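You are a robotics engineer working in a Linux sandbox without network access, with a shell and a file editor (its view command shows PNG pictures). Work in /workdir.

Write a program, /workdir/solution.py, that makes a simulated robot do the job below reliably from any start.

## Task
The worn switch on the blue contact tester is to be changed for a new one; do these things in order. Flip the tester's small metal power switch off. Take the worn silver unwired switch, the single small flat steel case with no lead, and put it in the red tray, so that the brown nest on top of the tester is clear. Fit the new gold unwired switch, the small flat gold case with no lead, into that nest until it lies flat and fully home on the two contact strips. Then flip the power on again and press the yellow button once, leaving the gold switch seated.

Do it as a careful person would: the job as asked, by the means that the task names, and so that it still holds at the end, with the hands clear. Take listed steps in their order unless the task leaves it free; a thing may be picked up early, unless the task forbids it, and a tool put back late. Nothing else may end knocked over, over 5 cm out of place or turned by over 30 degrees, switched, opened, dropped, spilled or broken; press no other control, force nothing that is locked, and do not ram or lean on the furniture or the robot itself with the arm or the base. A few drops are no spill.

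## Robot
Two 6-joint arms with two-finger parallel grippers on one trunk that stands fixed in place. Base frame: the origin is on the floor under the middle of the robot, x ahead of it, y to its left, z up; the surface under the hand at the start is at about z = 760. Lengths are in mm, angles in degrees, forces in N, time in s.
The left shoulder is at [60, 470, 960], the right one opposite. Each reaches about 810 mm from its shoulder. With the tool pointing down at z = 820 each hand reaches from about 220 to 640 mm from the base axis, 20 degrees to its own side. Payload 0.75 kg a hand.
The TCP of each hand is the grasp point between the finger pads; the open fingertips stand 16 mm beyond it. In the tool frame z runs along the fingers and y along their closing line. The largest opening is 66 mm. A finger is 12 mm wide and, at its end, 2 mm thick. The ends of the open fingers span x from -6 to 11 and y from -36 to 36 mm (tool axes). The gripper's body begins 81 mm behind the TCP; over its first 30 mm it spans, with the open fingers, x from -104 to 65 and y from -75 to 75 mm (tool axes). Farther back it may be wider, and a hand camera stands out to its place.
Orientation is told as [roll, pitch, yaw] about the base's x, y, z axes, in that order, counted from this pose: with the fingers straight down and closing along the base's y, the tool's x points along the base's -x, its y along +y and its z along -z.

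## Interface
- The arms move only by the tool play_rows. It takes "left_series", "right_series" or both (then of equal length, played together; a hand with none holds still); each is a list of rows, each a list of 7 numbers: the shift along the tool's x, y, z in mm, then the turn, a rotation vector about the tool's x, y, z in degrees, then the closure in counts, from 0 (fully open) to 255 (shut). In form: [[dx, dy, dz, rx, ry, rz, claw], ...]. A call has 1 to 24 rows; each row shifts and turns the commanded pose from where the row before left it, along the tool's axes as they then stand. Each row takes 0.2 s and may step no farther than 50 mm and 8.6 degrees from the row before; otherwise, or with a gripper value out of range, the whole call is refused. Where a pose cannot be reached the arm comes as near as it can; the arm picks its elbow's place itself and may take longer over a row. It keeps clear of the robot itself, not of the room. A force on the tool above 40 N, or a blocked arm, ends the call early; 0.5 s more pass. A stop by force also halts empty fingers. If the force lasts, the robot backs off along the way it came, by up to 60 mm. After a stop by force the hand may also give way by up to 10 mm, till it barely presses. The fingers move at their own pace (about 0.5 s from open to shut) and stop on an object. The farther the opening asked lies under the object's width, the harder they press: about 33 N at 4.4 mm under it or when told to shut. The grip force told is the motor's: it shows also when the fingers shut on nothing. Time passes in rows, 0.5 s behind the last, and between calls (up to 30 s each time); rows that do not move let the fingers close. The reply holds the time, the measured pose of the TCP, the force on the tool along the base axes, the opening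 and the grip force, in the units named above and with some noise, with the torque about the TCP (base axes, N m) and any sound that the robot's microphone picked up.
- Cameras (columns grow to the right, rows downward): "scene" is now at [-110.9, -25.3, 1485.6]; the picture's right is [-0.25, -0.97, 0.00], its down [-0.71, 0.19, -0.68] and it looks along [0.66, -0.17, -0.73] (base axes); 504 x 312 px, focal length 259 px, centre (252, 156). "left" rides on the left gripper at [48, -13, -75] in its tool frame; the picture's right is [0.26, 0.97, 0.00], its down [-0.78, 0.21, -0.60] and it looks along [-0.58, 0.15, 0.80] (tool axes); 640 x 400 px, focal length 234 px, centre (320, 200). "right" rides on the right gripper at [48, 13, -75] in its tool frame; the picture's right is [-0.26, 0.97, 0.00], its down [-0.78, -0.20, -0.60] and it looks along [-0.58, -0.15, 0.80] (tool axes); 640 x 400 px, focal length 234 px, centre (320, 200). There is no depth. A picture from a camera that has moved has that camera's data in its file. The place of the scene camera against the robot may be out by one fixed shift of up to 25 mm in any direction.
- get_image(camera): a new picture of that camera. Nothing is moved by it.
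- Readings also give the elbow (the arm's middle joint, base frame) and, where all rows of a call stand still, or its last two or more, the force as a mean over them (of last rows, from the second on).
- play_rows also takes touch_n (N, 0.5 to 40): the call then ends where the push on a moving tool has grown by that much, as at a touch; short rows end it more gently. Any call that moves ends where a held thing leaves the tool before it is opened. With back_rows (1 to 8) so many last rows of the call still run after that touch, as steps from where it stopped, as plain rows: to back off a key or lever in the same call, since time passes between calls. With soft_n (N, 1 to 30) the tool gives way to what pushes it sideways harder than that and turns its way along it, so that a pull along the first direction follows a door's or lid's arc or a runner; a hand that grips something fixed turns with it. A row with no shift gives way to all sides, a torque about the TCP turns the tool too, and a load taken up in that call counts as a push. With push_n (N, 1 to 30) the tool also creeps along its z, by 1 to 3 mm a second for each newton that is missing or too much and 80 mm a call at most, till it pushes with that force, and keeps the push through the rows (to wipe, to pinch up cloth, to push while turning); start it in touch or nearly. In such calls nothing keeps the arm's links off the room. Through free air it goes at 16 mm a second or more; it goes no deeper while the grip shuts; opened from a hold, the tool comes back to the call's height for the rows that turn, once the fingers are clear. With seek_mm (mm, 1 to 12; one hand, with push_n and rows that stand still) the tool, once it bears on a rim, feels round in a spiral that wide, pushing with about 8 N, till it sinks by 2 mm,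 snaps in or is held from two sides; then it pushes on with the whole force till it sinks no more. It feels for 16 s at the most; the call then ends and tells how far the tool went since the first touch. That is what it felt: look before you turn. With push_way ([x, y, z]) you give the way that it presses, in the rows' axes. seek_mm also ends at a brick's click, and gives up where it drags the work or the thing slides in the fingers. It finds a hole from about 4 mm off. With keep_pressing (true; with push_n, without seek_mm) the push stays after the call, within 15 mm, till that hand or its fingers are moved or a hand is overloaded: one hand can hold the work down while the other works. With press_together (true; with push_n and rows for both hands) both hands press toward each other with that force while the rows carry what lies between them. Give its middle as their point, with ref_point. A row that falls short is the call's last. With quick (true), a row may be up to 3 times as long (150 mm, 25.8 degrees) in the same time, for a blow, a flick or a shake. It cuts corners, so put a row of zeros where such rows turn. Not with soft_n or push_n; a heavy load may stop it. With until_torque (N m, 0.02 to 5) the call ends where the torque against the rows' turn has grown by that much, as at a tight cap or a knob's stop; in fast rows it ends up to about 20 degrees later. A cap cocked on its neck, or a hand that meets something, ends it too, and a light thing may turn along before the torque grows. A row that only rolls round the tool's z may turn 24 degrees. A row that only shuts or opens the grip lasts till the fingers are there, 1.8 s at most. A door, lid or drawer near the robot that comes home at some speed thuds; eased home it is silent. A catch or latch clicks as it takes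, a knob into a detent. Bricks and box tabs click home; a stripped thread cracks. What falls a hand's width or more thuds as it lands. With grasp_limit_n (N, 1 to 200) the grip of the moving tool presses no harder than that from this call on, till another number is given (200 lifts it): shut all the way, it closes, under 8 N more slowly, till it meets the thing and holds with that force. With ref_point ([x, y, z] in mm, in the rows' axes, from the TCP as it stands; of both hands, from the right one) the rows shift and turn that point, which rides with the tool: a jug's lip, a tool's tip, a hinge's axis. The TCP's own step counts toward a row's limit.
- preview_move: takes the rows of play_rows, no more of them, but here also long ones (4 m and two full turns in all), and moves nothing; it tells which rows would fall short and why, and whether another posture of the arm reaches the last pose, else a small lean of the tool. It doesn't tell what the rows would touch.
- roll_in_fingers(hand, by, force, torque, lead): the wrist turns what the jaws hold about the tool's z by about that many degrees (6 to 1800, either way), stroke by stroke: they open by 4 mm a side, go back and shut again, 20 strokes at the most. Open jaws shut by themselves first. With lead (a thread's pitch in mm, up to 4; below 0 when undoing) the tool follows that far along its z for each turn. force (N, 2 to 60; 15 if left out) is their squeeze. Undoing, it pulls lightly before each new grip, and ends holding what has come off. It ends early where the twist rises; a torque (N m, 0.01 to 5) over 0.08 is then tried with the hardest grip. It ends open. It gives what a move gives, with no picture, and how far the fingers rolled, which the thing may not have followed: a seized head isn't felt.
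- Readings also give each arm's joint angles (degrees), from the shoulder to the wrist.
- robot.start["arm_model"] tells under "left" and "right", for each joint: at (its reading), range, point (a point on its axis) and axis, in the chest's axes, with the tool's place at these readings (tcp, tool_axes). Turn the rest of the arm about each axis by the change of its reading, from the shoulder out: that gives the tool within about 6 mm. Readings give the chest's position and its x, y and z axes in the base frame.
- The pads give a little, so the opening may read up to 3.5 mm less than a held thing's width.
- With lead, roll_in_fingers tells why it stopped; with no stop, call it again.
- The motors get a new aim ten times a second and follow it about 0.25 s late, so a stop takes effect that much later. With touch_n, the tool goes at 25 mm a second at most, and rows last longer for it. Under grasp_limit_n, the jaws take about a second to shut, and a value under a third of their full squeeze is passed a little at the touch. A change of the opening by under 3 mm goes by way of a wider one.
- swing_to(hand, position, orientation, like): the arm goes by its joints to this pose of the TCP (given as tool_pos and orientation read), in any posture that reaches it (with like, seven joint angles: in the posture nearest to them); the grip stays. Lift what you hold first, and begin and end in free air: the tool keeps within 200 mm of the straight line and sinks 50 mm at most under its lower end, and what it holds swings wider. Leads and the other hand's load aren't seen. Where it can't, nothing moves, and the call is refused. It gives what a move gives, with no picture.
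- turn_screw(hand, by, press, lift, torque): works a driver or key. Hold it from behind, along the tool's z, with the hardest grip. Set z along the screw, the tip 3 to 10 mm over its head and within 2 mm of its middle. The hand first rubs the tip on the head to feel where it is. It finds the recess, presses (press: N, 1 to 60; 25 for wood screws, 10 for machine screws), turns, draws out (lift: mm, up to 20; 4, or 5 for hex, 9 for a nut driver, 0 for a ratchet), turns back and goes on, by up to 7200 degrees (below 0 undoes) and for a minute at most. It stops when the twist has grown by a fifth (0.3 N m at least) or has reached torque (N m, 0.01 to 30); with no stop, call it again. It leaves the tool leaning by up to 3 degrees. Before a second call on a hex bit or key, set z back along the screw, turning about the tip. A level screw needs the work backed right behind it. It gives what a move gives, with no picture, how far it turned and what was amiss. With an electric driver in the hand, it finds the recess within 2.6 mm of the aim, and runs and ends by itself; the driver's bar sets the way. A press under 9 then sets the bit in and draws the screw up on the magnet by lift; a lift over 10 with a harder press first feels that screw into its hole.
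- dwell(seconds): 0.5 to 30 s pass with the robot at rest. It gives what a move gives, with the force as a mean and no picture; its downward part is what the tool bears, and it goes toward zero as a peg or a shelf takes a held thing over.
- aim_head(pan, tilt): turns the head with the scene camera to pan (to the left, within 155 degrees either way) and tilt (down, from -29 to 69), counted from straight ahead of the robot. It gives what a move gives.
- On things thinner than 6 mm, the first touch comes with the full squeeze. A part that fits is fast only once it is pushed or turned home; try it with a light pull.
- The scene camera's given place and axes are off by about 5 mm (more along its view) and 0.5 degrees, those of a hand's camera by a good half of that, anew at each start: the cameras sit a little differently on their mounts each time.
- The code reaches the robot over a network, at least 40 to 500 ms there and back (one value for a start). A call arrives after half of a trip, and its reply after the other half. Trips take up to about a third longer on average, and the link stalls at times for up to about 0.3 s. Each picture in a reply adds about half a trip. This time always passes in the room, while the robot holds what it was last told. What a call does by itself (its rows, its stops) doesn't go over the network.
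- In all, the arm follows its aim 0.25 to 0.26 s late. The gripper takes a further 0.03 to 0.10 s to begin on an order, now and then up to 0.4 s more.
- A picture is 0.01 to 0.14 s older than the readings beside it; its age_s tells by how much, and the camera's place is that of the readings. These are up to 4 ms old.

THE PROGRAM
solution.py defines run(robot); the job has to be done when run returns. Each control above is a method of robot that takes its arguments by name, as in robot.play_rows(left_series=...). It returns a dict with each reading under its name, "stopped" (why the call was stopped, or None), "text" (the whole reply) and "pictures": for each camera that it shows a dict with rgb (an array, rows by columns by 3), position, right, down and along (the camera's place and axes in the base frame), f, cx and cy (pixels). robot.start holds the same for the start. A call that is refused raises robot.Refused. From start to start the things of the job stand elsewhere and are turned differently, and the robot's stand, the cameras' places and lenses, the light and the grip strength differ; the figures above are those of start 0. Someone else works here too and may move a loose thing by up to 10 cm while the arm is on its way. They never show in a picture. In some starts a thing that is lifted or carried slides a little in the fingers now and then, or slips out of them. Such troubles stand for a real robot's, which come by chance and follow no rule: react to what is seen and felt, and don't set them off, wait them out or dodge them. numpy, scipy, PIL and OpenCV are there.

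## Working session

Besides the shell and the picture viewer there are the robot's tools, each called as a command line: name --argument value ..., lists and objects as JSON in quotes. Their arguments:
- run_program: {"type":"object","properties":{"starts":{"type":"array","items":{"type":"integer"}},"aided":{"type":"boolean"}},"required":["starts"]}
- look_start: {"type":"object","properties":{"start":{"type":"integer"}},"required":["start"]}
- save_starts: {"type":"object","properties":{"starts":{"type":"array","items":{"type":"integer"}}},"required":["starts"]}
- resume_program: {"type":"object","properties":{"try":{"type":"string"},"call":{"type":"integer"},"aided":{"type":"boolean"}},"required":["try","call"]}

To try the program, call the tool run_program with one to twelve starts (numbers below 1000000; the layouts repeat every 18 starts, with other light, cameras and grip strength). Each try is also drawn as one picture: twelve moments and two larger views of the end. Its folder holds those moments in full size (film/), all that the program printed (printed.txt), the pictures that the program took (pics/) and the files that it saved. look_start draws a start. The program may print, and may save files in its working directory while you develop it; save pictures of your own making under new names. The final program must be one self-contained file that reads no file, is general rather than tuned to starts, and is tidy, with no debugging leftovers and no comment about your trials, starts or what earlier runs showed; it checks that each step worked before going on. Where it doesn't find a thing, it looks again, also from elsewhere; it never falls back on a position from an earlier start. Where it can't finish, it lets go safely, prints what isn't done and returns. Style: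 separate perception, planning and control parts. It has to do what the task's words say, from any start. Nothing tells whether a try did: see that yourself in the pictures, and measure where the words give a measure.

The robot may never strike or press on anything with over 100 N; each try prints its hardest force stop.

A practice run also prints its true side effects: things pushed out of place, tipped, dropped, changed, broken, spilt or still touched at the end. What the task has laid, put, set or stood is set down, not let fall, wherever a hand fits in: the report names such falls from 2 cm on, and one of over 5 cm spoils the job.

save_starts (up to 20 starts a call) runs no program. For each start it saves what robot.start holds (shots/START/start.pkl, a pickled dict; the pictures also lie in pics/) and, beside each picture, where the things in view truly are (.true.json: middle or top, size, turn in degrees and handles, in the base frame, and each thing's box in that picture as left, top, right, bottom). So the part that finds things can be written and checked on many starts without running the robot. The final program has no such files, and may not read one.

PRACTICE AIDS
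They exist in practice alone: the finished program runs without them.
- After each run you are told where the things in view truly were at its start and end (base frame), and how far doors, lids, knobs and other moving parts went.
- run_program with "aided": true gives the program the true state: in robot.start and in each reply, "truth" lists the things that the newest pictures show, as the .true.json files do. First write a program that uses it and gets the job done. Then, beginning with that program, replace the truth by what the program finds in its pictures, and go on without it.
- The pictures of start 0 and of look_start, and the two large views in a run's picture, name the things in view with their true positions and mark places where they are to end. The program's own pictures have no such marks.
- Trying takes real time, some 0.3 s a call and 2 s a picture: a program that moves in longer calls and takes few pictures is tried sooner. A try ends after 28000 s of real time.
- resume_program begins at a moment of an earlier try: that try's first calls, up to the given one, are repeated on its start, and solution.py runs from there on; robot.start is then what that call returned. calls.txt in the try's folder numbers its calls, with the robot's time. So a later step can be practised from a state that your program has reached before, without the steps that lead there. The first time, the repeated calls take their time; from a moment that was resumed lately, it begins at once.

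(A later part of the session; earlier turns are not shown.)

```bash
cd /workdir; ls; wc -l src/*.py; cat dev/build.sh; cat dev/tr.sh; ls runs | tail -8
```

```text
__pycache__
dev
pics
runs
shots
solution.py
src
start0
  163 src/a_geometry.py
  443 src/b_perception.py
  268 src/c_planning.py
  212 src/d_control.py
  451 src/e_job.py
 1537 total
#!/bin/bash
# usage: build.sh [files to append]
cd /workdir
cat src/[a-z]*.py "$@" > solution.py
python3 -m py_compile solution.py && wc -l solution.py
#!/bin/bash
# tr.sh RUN from-pattern n [keep moves]
if [ -z "$4" ]; then F='^ move|^USE|^ grip 66|^ fingers'; else F='^USE|^ grip 66|^ fingers'; fi
sed -E 's/ +/ /g; s/\[ /[/g' /workdir/runs/$1/trace.txt | grep -v -E "$F" | sed -n "/$2/,\$p" | head -$3 | cut -c1-${W:-125}
015_start5
015_start6
015_start8
016_start1
017_start1
017_start5
017_start6
017_start9
```

```bash
cd /workdir; cat src/e_job.py
```

```text
# ======================================================================================
# The job
# ======================================================================================

class Trouble(Exception):
    """A step cannot be finished."""


class Mishap(Exception):
    """A case was missed or lost, and has to be looked for again."""


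class Job:
    """The steps of the job; each one looks at its own outcome before it returns."""

    def __init__(self, robot):
        self.robot = robot
        self.arms = [Arm(robot, side) for side in ("left", "right")]
        self.aligned = set()
        self.workplace = None
        self.whereabouts, self.hints = {}, {"silver": [], "gold": []}

    @property
    def tester(self):
        return self.workplace.tester

    # ---- looking ----

    def survey(self):
        """Find the tray and the tester from above, then the tester exactly with a hand's camera."""
        for arm in self.arms:
            arm.park()
        for pan, tilt in ((0, 47), (20, 42), (-20, 52), (0, 35)):
            self.robot.aim_head(pan=pan, tilt=tilt)
            picture = self.robot.get_image(camera="scene")["pictures"]["scene"]
            view = View(picture, camera_pose(picture))
            tray = find_tray(view, np.array([400, 0, BENCH_Z]), 400)
            if tray is None:
                continue
            view.hide([tray.place(TRAY_PARTS[0].corners * 1.15)])
            for rough in search_tester(view):
                tester = self.confirm_tester(rough)
                if tester is not None:
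                    view.pose = view.pose.shifted(tester.p - rough.p)
                    view.hide([tester.place(HOUSING)])
                    self.workplace = Workplace(tester, tray.shifted(tester.p - rough.p), find_clutter(view))
                    spots = [spot for spot in find_spots(view, BENCH_Z + 4, WARM, 30, 20)
                             if not self.workplace.in_clutter(spot, 25)
                             and plan_touch(self.arms, spot, (-45, 0, 45)).cost < np.inf]
                    self.whereabouts = {"silver": tester.p, "gold": (spots + [tester.p])[0]}
                    self.hints["gold"] = spots[1:4]
                    return
            for arm in self.arms:
                arm.park()
        raise Trouble("the tester and the red tray were not both found")

    def confirm_tester(self, rough):
        """The tester's level pose, by which all else is measured from here on, or None."""
        for swing in (0, -35):
            _, arm, pose = plan_vantage(self.arms, rough.place(TESTER_MIDDLE), 130, swing)
            if arm is None:
                break
            self.clear_way(arm)
            arm.travel(pose)
            seen = track_tester(arm.look(), rough, 45)
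            if seen is not None:
                tester = Pose.level(np.r_[seen.p[:2], rough.p[2]], seen.yaw)
                arm.correct(tester @ seen.inverse())
                return tester
        return None

    def clear_way(self, arm):
        for other in self.arms:
            if other is not arm:
                other.park()

    def use(self, arm):
        """Make way for an arm and, the first time, measure it against the tester."""
        self.clear_way(arm)
        if arm not in self.aligned:
            self.view_tester(arm, 45, height=120, swings=(30, -30, 0))
            self.view_tester(arm, 15)
            self.aligned.add(arm)

    def sight(self, arm, doubt):
        """A view for which the tester has set the arm's pose right, or None if it is not made out."""
        view = arm.look()
        seen = track_tester(view, self.tester, doubt) or track_tester(view, self.tester, 30)
        if seen is None:
            return None
        error = self.tester @ seen.inverse()
        arm.correct(error)
        view.pose = error @ view.pose
        return view

    def view_tester(self, arm, doubt, height=75, swings=(0, 30, -30), target=TESTER_MIDDLE):
        """A good view of the tester's top between the wide open fingers."""
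        for attempt, swing in enumerate(swings):
            vantage = plan_vantage([arm], self.tester.place(target), height + 20 * attempt, swing)
            if vantage.cost == np.inf:
                continue
            arm.travel(vantage.pose)
            arm.grip(FULL_OPENING)
            view = self.sight(arm, doubt)
            if view is not None:
                return view
        raise Trouble(f"the {arm.side} camera does not make out the tester")

    def display(self, arm):
        for swings in ((0, 30, -30), (30, -30), (-30, 0)):
            view = self.view_tester(arm, 15, swings=swings, target=DISPLAY_MIDDLE - [15, 0, 0])
            ink = read_display(view, self.tester)
            if ink is not None:
                return ink
        raise Trouble("the display cannot be read")

    def cases_near(self, view, point, span, doubt):
        """Sightings of cases round a point, each on whatever it would lie on there; doubt is
        that of the bench's height."""
        place, sightings = self.workplace, []
        if not place.over_tester(point, -span):
            sightings += [sighting for sighting in find_cases(view, np.r_[point[:2], BENCH_Z], span, doubt)
                          if sighting.alone and not place.over_tester(sighting.pose.p)]
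        if place.over_tester(point, span):
            for level in self.tester.p[2] + np.array([0, PANEL_Z]):
                sightings += [sighting for sighting in find_cases(view, np.r_[point[:2], level], span, 0)
                              if abs(place.support(sighting.pose.p) - level) < 4]
        return sightings

    def rest_on_support(self, arm, view, case):
        """A sighted case's level pose.  Away from the tester, it tells the arm its true height."""
        place = self.workplace
        if place.over_pocket(case.p):
            depth = self.tester.local(case.p)[2] - POCKET_Z
            return Pose.level(case.p - depth * view.sight_line(case.p), case.yaw)
        level = place.support(case.p)
        if not place.over_tester(case.p):
            arm.correct(Pose((level - case.p[2]) * UP))
        return Pose.level(np.r_[case.p[:2], level], case.yaw)

    def look_down(self, point, swing):
        """Take the handiest arm's camera over a point; returns the arm and its view, or None."""
        vantage = plan_vantage([arm for arm in self.arms if not arm.parked], point, 70, swing)
        if vantage.cost > 45:
            vantage = plan_vantage(self.arms, point, 70, swing)
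        if vantage.cost == np.inf:
            return None
        arm = vantage.arm
        self.use(arm)
        arm.travel(vantage.pose)
        arm.grip(FULL_OPENING)
        view = self.sight(arm, 15) if self.workplace.over_tester(point, 30) else None
        return arm, view or arm.look()

    def locate(self, metal):
        """Look for the silver or the gold case; returns its pose and the arm that saw it."""
        place, last_known = self.workplace, self.whereabouts[metal]
        likely = np.array([last_known, *self.hints[metal]])

        def fits(sighting):
            distance = length((likely - sighting.pose.p)[:, :2]).min()
            if sighting.metal == "glare":
                return distance < 45
            # Other steel cases lie about the bench, so silver is trusted only nearby.
            return sighting.metal == metal and (metal == "gold" or distance < 170)

        for number, point in enumerate(search_pattern(last_known, self.hints[metal])):
            if number > 0 and place.in_clutter(point, 60):
                continue
            looked = self.look_down(np.r_[point[:2], place.support(point)], (0, 30, -15)[number % 3])
            if looked is None:
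                continue
            arm, view = looked
            if place.over_tray(point, 40):
                self.sight_tray(view, point)
            sightings = list(filter(fits, self.cases_near(view, point, 130, 15)))
            if sightings:
                best = max(sightings, key=lambda sighting:
                           sighting.quality - length(sighting.pose.p - last_known) / 400)
                case = self.rest_on_support(arm, view, best.pose)
                self.whereabouts[metal], self.hints[metal] = case.p, []
                return case, arm
        raise Trouble(f"the {metal} switch was not found")

    def sight_tray(self, view, point):
        """Note where the tray stands, if this view shows it near a point."""
        tray = find_tray(view, point, 140)
        if tray is not None:
            self.workplace.tray = Pose.level(np.r_[tray.p[:2], BENCH_Z], tray.yaw)
        return tray is not None

    def locate_tray(self, arm):
        """Look for the tray beneath the case in the hand, first from where the hand is."""
        if self.sight_tray(arm.look(), self.workplace.tray.p):
            return True
        for number, point in enumerate(search_pattern(self.workplace.tray.p, [])[:7]):
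            vantage = plan_vantage([arm], point, 150, (0, 30, -30)[number % 3], holding=True)
            if vantage.cost < np.inf:
                self.carry(arm, vantage.pose)
                if self.sight_tray(arm.look(), point):
                    return True
        return False

    def gold_is_seated(self, arm, least_room=0.4):
        """Whether the gold case lies inside all four walls of the pocket, and so on its floor."""
        for swings in ((0, 30, -30), (-30, 30)):
            view = self.view_tester(arm, 10, height=45, swings=swings, target=np.zeros(3))
            case = fit_nested_case(view, self.tester)
            if (case.quality > 1.4 and case.metal in ("gold", "glare")
                    and room_in_pocket(case.pose) > least_room):
                return True
        return False

    # ---- the tester's controls ----

    def switch_power(self, on):
        lever = self.tester.place(LEVER_PIVOT + 12 * UP)
        cost, arm, pose = plan_touch(self.arms, lever, self.tester.yaw + np.array([-90, -75, -60, 60, 75, 90]))
        if cost == np.inf:
            raise Trouble("the power switch is out of reach")
        self.use(arm)
        for beyond in (2, 4, 6, 6):
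            self.flip_lever(arm, pose.R, 1 if on else -1, beyond)
            if shows_text(self.display(arm)) == on:
                return
        raise Trouble("the display does not follow the power switch")

    def flip_lever(self, arm, axes, way, beyond):
        """Draw the lever over with the pad of the finger behind it, to beyond (mm) its middle."""
        opening = 36.0
        behind = -np.sign(way * self.tester.R[:, 0] @ axes[:, 1])
        pad = TIP + [0, behind * opening / 2, -6]

        def pad_at(along, height):
            return Pose(self.tester.place(LEVER_PIVOT + [way * along, 0, height]) - axes @ pad, axes)

        arm.travel(pad_at(-20, 42))
        self.sight(arm, 15)
        arm.grip(opening)
        arm.settle(pad_at(-20, 18), across=2.0, upright=3.0)
        self.sight(arm, 6)
        arm.move(pad_at(-15, 17))
        arm.settle(pad_at(-13, 17), across=2.0)
        arm.move(pad_at(-5, 17))
        arm.move(pad_at(beyond, 17))
        arm.move(pad_at(-8, 22), pad_at(-8, 45))

    def press_button(self):
        top = self.tester.place(BUTTON_TOP)
        cost, arm, pose = plan_touch(self.arms, top, range(-45, 46, 15))
        if cost == np.inf:
            raise Trouble("the yellow button is out of reach")
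        self.use(arm)
        before = self.display(arm)
        clicks = arm.clicks
        for press in (8, 12, 16):
            arm.travel(pose.shifted(22 * UP))
            self.sight(arm, 15)
            arm.grip(0)
            arm.settle(pose.shifted(7 * UP), across=2.0)
            arm.move(pose.shifted(-4 * UP), press=press)
            arm.move(pose.shifted(30 * UP))
            if not same_text(before, self.display(arm)):
                return
            if arm.clicks > clicks:
                break
        raise Trouble("the display does not answer the yellow button")

    # ---- the cases ----

    def aim_at_case(self, arm, grasp, case, span, doubt):
        """Look at a case from close by; returns it and the grasp moved along with it."""
        view = self.sight(arm, 12) if self.workplace.over_tester(case.p) else arm.look()
        if view is None:
            raise Mishap("the tester was not made out")
        sightings = self.cases_near(view, case.p, span, doubt)
        if not sightings:
            raise Mishap("the case was not seen there")
        seen = self.rest_on_support(arm, view, max(sightings, key=lambda sighting: sighting.quality).pose)
        turned = wrap(seen.yaw - case.yaw, 180)
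        if abs(turned) > 25:
            raise Mishap("the case was seen turned")
        foot = np.r_[seen.p[:2], self.workplace.support(seen.p)]
        return Pose.level(seen.p, case.yaw + turned), stance(foot, heading_of(grasp) + turned, grasp.tilt)

    def pick(self, arm, grasp, case):
        """Take hold of a case by its upper part, so that the fingertips stay out of the pocket."""
        if not arm.travel(grasp.shifted(30 * UP)):
            raise Mishap("the hand was stopped on its way to the case")
        arm.grip(GRASP_OPENING)
        case, grasp = self.aim_at_case(arm, grasp, case, 40, 15)
        arm.settle(grasp.shifted(13 * UP), across=2.5, upright=4.0)
        case, grasp = self.aim_at_case(arm, grasp, case, 15, 5)
        if not self.workplace.over_nest(case.p):
            arm.settle(grasp.shifted(11 * UP), across=2.5, upright=4.0)
            if not arm.touch_down(grasp, 10):
                raise Mishap("the fingertips did not come down beside the case")
            if abs(arm.pose.p[2] - grasp.p[2]) > 6:
                raise Mishap("the fingertips met something beside the case")
            arm.correct(Pose((grasp.p - arm.pose.p) * UP))
        height = max(1.8, case.p[2] + 3.0 - self.workplace.support(case.p))
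        arm.settle(grasp.shifted(height * UP), across=2.0, upright=1.1)

        arm.grip(0)
        arm.origin = arm.pose
        arm.load = arm.pose.inverse() @ Pose.level(case.p, case.yaw + heading_of(arm.pose) - heading_of(grasp))
        arm.load.p[1] = 0.0
        if not -3.5 < arm.opening - abs(arm.load.R[1]) @ CASE_SIZE < 2.0:
            raise Mishap("the fingers did not close squarely on the case")

    def carry(self, arm, goal):
        for _ in range(3):
            whole = arm.travel(goal)
            if not arm.holding:
                raise Mishap("the case slipped from the fingers")
            if whole:
                break

    def lower(self, arm, pose):
        """Bring the held case down until something bears it, near a pose of the tool."""
        self.carry(arm, pose.shifted(18 * UP))
        arm.settle(pose.shifted(14 * UP), across=4.0, upright=5.0)
        arm.touch_down(pose.shifted(4 * UP), 30)

    def let_go(self, arm):
        """Open the fingers a little, without wedging them anywhere, and draw them back."""
        wanted = min(max(arm.opening + 10, 30), FULL_OPENING)
        arm.grip(wanted)
        if arm.opening < wanted - 2:
            arm.grip(arm.opening - 0.3)
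        clear = arm.pose.shifted(14 * UP)
        arm.move(clear, raised(clear))

    def lay_in_tray(self, arm):
        """Set the held case on the tray's floor; False if the tray is not found within reach."""
        place = self.workplace
        for _ in range(5):
            pose = plan_delivery(arm, place, place.tray_site())
            if pose is None:
                break
            expected = place.tray
            self.carry(arm, raised(pose))
            if not self.locate_tray(arm):
                break
            moved = place.tray.p - expected.p
            if length(moved) < 12 and abs(wrap(place.tray.yaw - expected.yaw, 180)) < 12:
                self.lower(arm, pose.shifted(moved))
                return True
        return False

    def aim_at_pocket(self, arm, axes, doubt, borne=False):
        """The tool's pose that centres the held case in the pocket, and the room that it has now."""
        view = self.sight(arm, doubt)
        if not arm.holding:
            raise Mishap("the case slipped from the fingers")
        if view is None:
            raise Mishap("the tester was not made out")
        case = arm.pose @ fit_held_case(view, arm.pose, arm.load)
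        if borne:
            case = case.shifted((POCKET_Z / 2 - self.tester.local(case.p)[2]) * view.sight_line(case.p))
        arm.load = arm.pose.inverse() @ case
        goal = Pose(self.tester.place(POCKET_Z * UP) - axes @ arm.load.p, axes)
        return goal, room_in_pocket(self.tester.inverse() @ case)

    def seat(self, arm):
        """Press the held case into the pocket, steering by where it and the nest are seen."""
        pose = plan_delivery(arm, self.workplace, self.workplace.nest_site())
        if pose is None:
            return False
        self.carry(arm, pose.shifted(28 * UP))
        goal, _ = self.aim_at_pocket(arm, pose.R, 15)
        arm.settle(goal.shifted(10 * UP))
        goal, _ = self.aim_at_pocket(arm, pose.R, 5)
        for _ in range(4):
            arm.settle(goal.shifted(7 * UP), across=0.9)
            borne = arm.touch_down(goal, 10)
            goal, room = self.aim_at_pocket(arm, pose.R, 4, borne)
            if borne and room > 1.2:
                break
        return True

    def lay_aside(self, arm, site):
        """Set the held case down at a site on the bench, or else where it was taken from."""
        pose = plan_delivery(arm, self.workplace, site)
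        self.lower(arm, arm.origin if pose is None else pose)

    def bring(self, metal, goal_site, deliver, arrived):
        """Take a case to its goal, from hand to hand by way of the bench if need be, and go on
        until it is seen to have arrived."""
        place, shunned = self.workplace, []
        for _ in range(12):
            case, arm = self.locate(metal)
            if arrived(case, arm):
                return
            handover = place.handover_site(self.whereabouts["gold" if metal == "silver" else "silver"])
            (cost, arm, grasp), site = plan_transfer(self.arms, place, case, goal_site(), handover, shunned)
            if cost == np.inf:
                raise Trouble(f"the {metal} switch lies out of reach")
            self.use(arm)
            try:
                self.pick(arm, grasp, case)
                if site is handover or not deliver(arm):
                    self.lay_aside(arm, handover)
            except Mishap as mishap:
                print(f"{metal} switch: {mishap}; looking again")
                shunned.append(grasp.R)
                self.unburden(arm)
            self.whereabouts[metal] = arm.pose.place(TIP)
            self.let_go(arm)
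        raise Trouble(f"the {metal} switch could not be put in its place")

    def unburden(self, arm):
        """If the hand holds a case aloft, put it back where it came from."""
        if arm.holding and length(arm.pose.p - arm.origin.p) > 5:
            with suppress(Mishap):
                self.lower(arm, arm.origin)

    def discard_silver(self):
        self.bring("silver", self.workplace.tray_site, self.lay_in_tray,
                   lambda case, arm: self.workplace.over_tray(case.p, -8))

    def fit_gold(self):
        self.bring("gold", self.workplace.nest_site, self.seat,
                   lambda case, arm: self.workplace.over_nest(case.p) and self.gold_is_seated(arm))

    def withdraw(self):
        for arm in self.arms:
            if arm.holding:
                self.unburden(arm)
                self.let_go(arm)
            arm.park()
            arm.grip(FULL_OPENING)


def run(robot):
    job = Job(robot)
    steps = [("find the tester", job.survey),
             ("switch the power off", lambda: job.switch_power(False)),
             ("put the silver switch in the red tray", job.discard_silver),
             ("seat the gold switch in the nest", job.fit_gold),
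             ("switch the power on", lambda: job.switch_power(True)),
             ("press the yellow button", job.press_button)]
    try:
        while steps:
            steps[0][1]()
            print("done:", steps.pop(0)[0])
    except (Trouble, robot.Refused) as trouble:
        print(f"stopped because {trouble}; not done:", ", ".join(name for name, _ in steps))
    job.withdraw()
```

```bash
cd /workdir; cat src/a_geometry.py src/d_control.py
```

```text
"""Change the worn silver switch on the blue contact tester for the new gold one.

The arms' readings are millimetres and degrees off, so the tester itself is the ruler: its
outlines are fitted to the hand cameras' pictures, which tells where a hand truly is, and the
switch cases and the tray are found in that frame.  Lengths are in mm, angles in degrees.

Parts: geometry and shapes, perception, planning, control, the job.
"""
from collections import namedtuple
from contextlib import suppress
from copy import copy
from functools import lru_cache
from itertools import product

import cv2
import numpy as np
from scipy.ndimage import gaussian_filter1d, maximum_filter
from scipy.spatial import cKDTree
from scipy.spatial.transform import Rotation

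# ======================================================================================
# Geometry and shapes
# ======================================================================================

UP = np.array([0.0, 0.0, 1.0])
FINGERS_DOWN = np.diag([-1.0, 1.0, -1.0])


def turn(rotation_vector):
    return Rotation.from_rotvec(rotation_vector, degrees=True).as_matrix()


def turn_between(start, end):
    """Rotation vector, in base axes, that takes one orientation to another."""
    return Rotation.from_matrix(end @ start.T).as_rotvec(degrees=True)


def wrap(angle, period=360.0):
    return (angle + period / 2) % period - period / 2


def compass(angle):
    return np.array([np.cos(np.radians(angle)), np.sin(np.radians(angle)), 0.0])


def bearing(vector):
    return np.degrees(np.arctan2(vector[1], vector[0]))


def length(vector):
    return np.linalg.norm(vector, axis=-1)


def lattice(half_spans, step):
    """Offsets on a regular grid that reaches half_spans either way along x, y and z."""
    axes = [np.arange(-(span // step), span // step + 1) * step for span in half_spans]
    return np.stack(np.meshgrid(*axes, indexing="ij"), -1).reshape(-1, 3)


def square_grid(half_span, step):
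    """A level lattice, kept in rows along x and columns along y."""
    offsets = lattice((half_span, half_span, 0), step)
    return offsets.reshape(round(len(offsets) ** 0.5), -1, 3)


class Pose:
    """A rigid frame: origin p and axes R (as columns)."""

    def __init__(self, p, R=None):
        self.p = np.array(p, float)
        self.R = np.eye(3) if R is None else R

    @classmethod
    def level(cls, p, yaw):
        return cls(p, turn(UP * yaw))

    @property
    def yaw(self):
        return bearing(self.R[:, 0])

    @property
    def tilt(self):
        return np.degrees(np.arccos(min(1.0, abs(self.R[2, 2]))))

    def __matmul__(self, other):
        return Pose(self.place(other.p), self.R @ other.R)

    def inverse(self):
        return Pose(-self.R.T @ self.p, self.R.T)

    def place(self, points):
        return np.asarray(points, float) @ self.R.T + self.p

    def local(self, points):
        return (np.asarray(points, float) - self.p) @ self.R

    def shifted(self, offset):
        return Pose(self.p + offset, self.R)


def block(xs, ys, zs):
    return np.array([[x, y, z] for z in zs for x in xs for y in ys], float)


def drum(x, y, radius, zs):
    return np.array([[x, y, z] + radius * compass(a) for z in zs for a in range(0, 360, 20)])


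# A part is a convex solid.  Its tint weighs log(R, G, B) so that the part outscores its
# surroundings; PLAIN stands for a contrast of any kind.
Part = namedtuple("Part", "corners tint")
PLAIN, WARM, RED, DARK = (0, 0, 0), (1, 0, -1), (1, -1, 0), (-0.15, -0.15, -0.15)

BENCH_Z = 760.0

# The tester's frame: origin in the middle of the nest's pocket, level with the nest's rim;
# x towards the display, y to the left, z up.
RIM_HEIGHT = 72.0
PANEL_Z, POCKET_Z = -9.2, -2.0
NEST_HALF = np.array([22.4, 27.3])
POCKET_HALF = np.array([12.5, 15.0])
HOUSING_X, HOUSING_Y = (-47.0, 107.0), (-159.0, 55.0)
BUTTON_TOP = np.array([-3.0, -72.0, -0.6])
TESTER_MIDDLE = np.array([20.0, -50.0, 0.0])
DISPLAY_MIDDLE = np.array([63.0, -12.0, PANEL_Z + 0.6])
LEVER_PIVOT = np.array([-3.0, -125.0, -6.0])
LEVER_LENGTH, LEVER_THROW = 22.0, 18.0
HOUSING = block(HOUSING_X, HOUSING_Y, (-RIM_HEIGHT, 0))
TESTER_PARTS = (
    Part(block((-43.7, 103.8), (-155.5, 51.8), [PANEL_Z]), WARM),
    Part(block((48.4, 77.7), (-62.8, 38.7), [PANEL_Z + 0.6]), DARK),
    Part(block((-22.4, 22.4), (-27.35, 27.35), (PANEL_Z, -0.35)), RED),
    Part(drum(*BUTTON_TOP[:2], 11.8, (PANEL_Z + 0.5, BUTTON_TOP[2])), WARM),
)

# A switch case's frame: origin in the middle of its underside, x along its length.
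CASE_SIZE = np.array([24.0, 19.0, 8.0])
CASE_PARTS = (
    Part(block((-11.7, 11.7), (-9.2, 9.2), [8.0]), PLAIN),
    Part(block((-12.0, 12.0), (-9.5, 9.5), (0.5, 7.5)), PLAIN),
)

# The tray's frame: origin in the middle of its underside, x along its length.
TRAY_HALF, TRAY_HEIGHT, TRAY_FLOOR = np.array([75.0, 60.0]), 40.0, 3.0
TRAY_PARTS = (Part(block((-74, 74), (-59, 59), (0, TRAY_HEIGHT)), RED),)

# One finger in the tool's frame, with y counted outwards from its pad.
FINGER_END = np.array([[8, 0.26, 16], [-2, 0, 15.2], [12.75, 12.7, -9.5], [-10.7, 2.35, -9.5]])
FINGER_HULLS = (
    np.array([[8, 0, 16], [-2, 0, 15.2], [14, 16, -16], [-27, 7, -58], [21, 0, -58],
              [21, 30, -58], [-27, 30, -40]], float),
    np.array([[13, 10, -22], [16, 22, -27], [24, 30, -38], [27, 30, -50], [24, 31, -60],
              [11, 38, -66], [-27, 30, -58], [25, 0, -50]], float),
)
FULL_OPENING = 66.0
TIP, TIP_HALF_WIDTH = np.array([3.0, 0.0, 16.0]), 5.0
GRIPPER_BODY = np.vstack([lattice((85, 75, 0), 17.0) + [-19, 0, -81],
                          lattice((20, 40, 0), 20.0) + [50, 0, -65]])


def both_fingers(points, opening):
    """The given points of one finger, placed on each of the two."""
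    return [(points + [0, opening / 2, 0]) * [1, side, 1] for side in (-1, 1)]


# ======================================================================================
# Control
# ======================================================================================

class Arm:
    """One arm: its true pose as far as the pictures have told it, and moves in that frame."""

    def __init__(self, robot, side):
        self.robot, self.side = robot, side
        self.chain = Chain(robot.start, side)
        self.clicks = 0
        self.take_in(robot.start)
        self.aim, self.closure = self.joints, 0
        self.load, self.origin = None, None
        self.shift, self.twist, self.fingertips = np.zeros(3), np.eye(3), np.zeros(3)
        self.mount = self.reading.inverse() @ camera_pose(robot.start["pictures"][side])
        self.portraits = [robot.start["pictures"][side]["rgb"]]
        self.rest = stance(np.array([270, self.chain.shoulder[1] * 0.75, BENCH_Z + 280]), 0, 0)

    # ---- what is known of the arm ----

    def take_in(self, reply):
        angles = Rotation.from_euler("xyz", reply[f"{self.side}_orientation"], degrees=True)
        self.reading = Pose(reply[f"{self.side}_tool_pos"], angles.as_matrix() @ FINGERS_DOWN)
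        self.joints = self.chain.inverse(
            self.reading, np.array(reply[f"{self.side}_joint angles"])[Chain.USED])
        self.opening = reply[f"{self.side}_width"]
        self.clicks += "click" in str(reply.get("heard"))

    @property
    def hand(self):
        """The frame that carries the camera; the fingers stand a little off it."""
        return Pose(self.reading.p + self.shift, self.twist @ self.reading.R)

    @property
    def pose(self):
        return self.hand @ Pose(self.fingertips)

    @property
    def camera(self):
        return self.mount.p - self.fingertips

    @property
    def holding(self):
        return self.closure == 255 and self.opening > 3.0

    @property
    def parked(self):
        return length(self.pose.p - self.rest.p) < 40

    def as_reading(self, pose):
        return Pose(pose.place(-self.fingertips) - self.shift, self.twist.T @ pose.R)

    def correct(self, error):
        """Take on a correction that carries where the hand was thought to be to where it is."""
        hand = error @ self.hand
        self.shift, self.twist = hand.p - self.reading.p, hand.R @ self.reading.R.T

    def look(self):
        """A view from the hand's camera; the first few also tell how it sits to the fingers."""
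        calibrating = self.closure == 0 and len(self.portraits) < 5
        if calibrating:
            self.take_in(self.robot.dwell(seconds=1.0))
        picture = self.robot.get_image(camera=self.side)["pictures"][self.side]
        if calibrating:
            self.calibrate(picture)
        self.reading = camera_pose(picture) @ self.mount.inverse()
        view = View(picture, self.hand @ self.mount)
        view.hide([self.pose.place(finger) for hull in FINGER_HULLS
                   for finger in both_fingers(hull, self.opening)])
        return view

    def calibrate(self, picture):
        """In the mean of several pictures the room blurs while the open fingers stay sharp."""
        self.portraits.append(picture["rgb"])
        blend = View({**picture, "rgb": np.mean(self.portraits, axis=0)}, self.mount)
        fingers, share = fit_fingers(blend, Pose([0, 0, 0]), FULL_OPENING)
        if share > 0.7:
            self.fingertips = fingers.place(TIP) - TIP

    # ---- moves ----

    def leverage(self, joints):
        """How far the tool sinks (mm) for a degree of the shoulder."""
        return -self.chain.forward(joints)[1][2, 1]

    def sinking(self, depth):
        """The turn of the shoulder alone that lowers the tool by depth."""
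        return np.array([0, depth / self.leverage(self.joints), 0, 0, 0, 0])

    def within_backlash(self, slack, joints):
        """Friction holds each joint up to so far behind its command; most of all the shoulder,
        and the more so the farther it reaches."""
        most = np.array([0.14, 0.6 + self.leverage(joints) / 17.5, 0.5, 0.13, 0.24, 0.18])
        return np.clip(slack, -most, most)

    def play(self, rows):
        """Play rows; False if they were cut short."""
        for first in range(0, len(rows), 24):
            series = [[*map(float, row), self.closure] for row in rows[first:first + 24]]
            reply = self.robot.play_rows(**{f"{self.side}_series": series})
            self.take_in(reply)
            if reply["stopped"] or any("out of reach" in key for key in reply):
                self.aim = self.joints
                return False
        return True

    def command(self, aims, pressing=False):
        """Lead the motors' aim through these joint postures; False if it was cut short."""
        poses = [self.chain.forward(aim)[0] for aim in (self.aim, *aims)]
        self.aim = aims[-1]
        whole = self.play([row for step in zip(poses, poses[1:]) for row in rows_between(*step)])
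        if not pressing:
            self.aim = self.joints + self.within_backlash(self.aim - self.joints, self.joints)
        return whole

    def trace(self, goals):
        """Joint postures along straight lines through the goals, slowing into each."""
        path, here, joints = [], self.reading, self.joints
        for goal in goals:
            end = self.chain.posture(goal)
            count = max(length(goal.p - here.p) / 28, abs(end - joints).max() / 6)
            shares = np.linspace(0, 1, int(count) + 2)[1:]
            if count > 0.5:
                shares = np.r_[shares[:-1], 1 - np.array([0.4, 0.1, 0]) / len(shares)]
            for share in shares:
                guess = joints + share * (end - joints)
                pose = Pose(here.p + share * (goal.p - here.p), self.chain.forward(guess)[0].R)
                path.append(self.chain.inverse(self.chain.within_reach(pose), guess))
            here, joints = goal, end
        return path

    def move(self, *goals, press=0.0):
        """Go through the goals in one sweep, taking up the joints' backlash on the way.

        With press the shoulder is then told to sink so many mm more, which the soft arm turns
        into about as many newtons on what it meets.
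        """
        joints, slack, aims = self.joints, self.aim - self.joints, []
        for posture in self.trace([self.as_reading(goal) for goal in goals]):
            slack = self.within_backlash(slack, posture) + 12 * (posture - joints)
            joints, slack = posture, self.within_backlash(slack, posture)
            aims.append(joints + slack)
        if press:
            aims.append(aims[-1] + self.sinking(press))
        return self.command(aims, pressing=press > 0)

    def nudge(self, goal):
        """Make a small correction without the shoulder, whose friction lets it move only in
        jumps of several mm; the tool's lean gives a little instead."""
        target, weights = self.as_reading(goal), np.array([1, 1, 1, 0.4, 0.4, 0.4])
        error = np.r_[target.p - self.reading.p, turn_between(self.reading.R, target.R)]
        jacobian = self.chain.forward(self.joints)[1] * [1, 0, 1, 1, 1, 1]
        step = np.linalg.lstsq(weights[:, None] * jacobian, weights * error, rcond=None)[0]
        self.command([self.joints + step + self.within_backlash(12 * step, self.joints)])

    def settle(self, goal, across=1.5, upright=2.5):
        """Move to a goal and correct until the tool is within these distances of it."""
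        for _ in range(6):
            miss = self.pose.p - goal.p
            askew = length(turn_between(self.pose.R, goal.R))
            if length(miss) > 8 or askew > 3:
                self.move(goal)
            elif length(miss[:2]) > across or abs(miss[2]) > upright:
                self.nudge(goal)
            else:
                break

    def travel(self, goal):
        """Go to a goal over everything on the bench; False if the arm was stopped on the way."""
        here = self.pose
        if length((goal.p - here.p)[:2]) < 15 and length(turn_between(here.R, goal.R)) < 12:
            return self.move(goal)
        return self.move(*[raised(end) for end in (here, goal) if raised(end).p[2] > end.p[2] + 5],
                         goal)

    def touch_down(self, goal, doubt):
        """Sink to a goal, and up to doubt (mm) beyond, until something bears the tool."""
        borne = False
        for depth in np.arange(0, doubt + 1, 5.0):
            lower = goal.shifted(-depth * UP)
            if not self.move(lower, press=6.0):
                break
            height = self.pose.p[2]
            if height > lower.p[2] - 2.5:
                self.command([self.aim + self.sinking(6.0)], pressing=True)
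                borne = self.pose.p[2] > height - 1.5
            if borne:
                break
        self.command([self.joints])
        return borne

    def grip(self, opening):
        closure = round(255 * (1 - opening / FULL_OPENING))
        if closure != self.closure:
            self.closure = closure
            self.play([np.zeros(6)])

    def park(self):
        for _ in range(3):
            if not self.parked:
                self.travel(self.rest)


def rows_between(start, end):
    """The fewest rows (without closure) that take a command from one pose to another."""
    twist = Rotation.from_matrix(start.R.T @ end.R).as_rotvec(degrees=True)
    count = 1 + int(max(length(end.p - start.p) / 49, length(twist) / 8.5))
    return [np.r_[(end.p - start.p) @ start.R @ turn(twist * step / count), twist] / count
            for step in range(count)]
```

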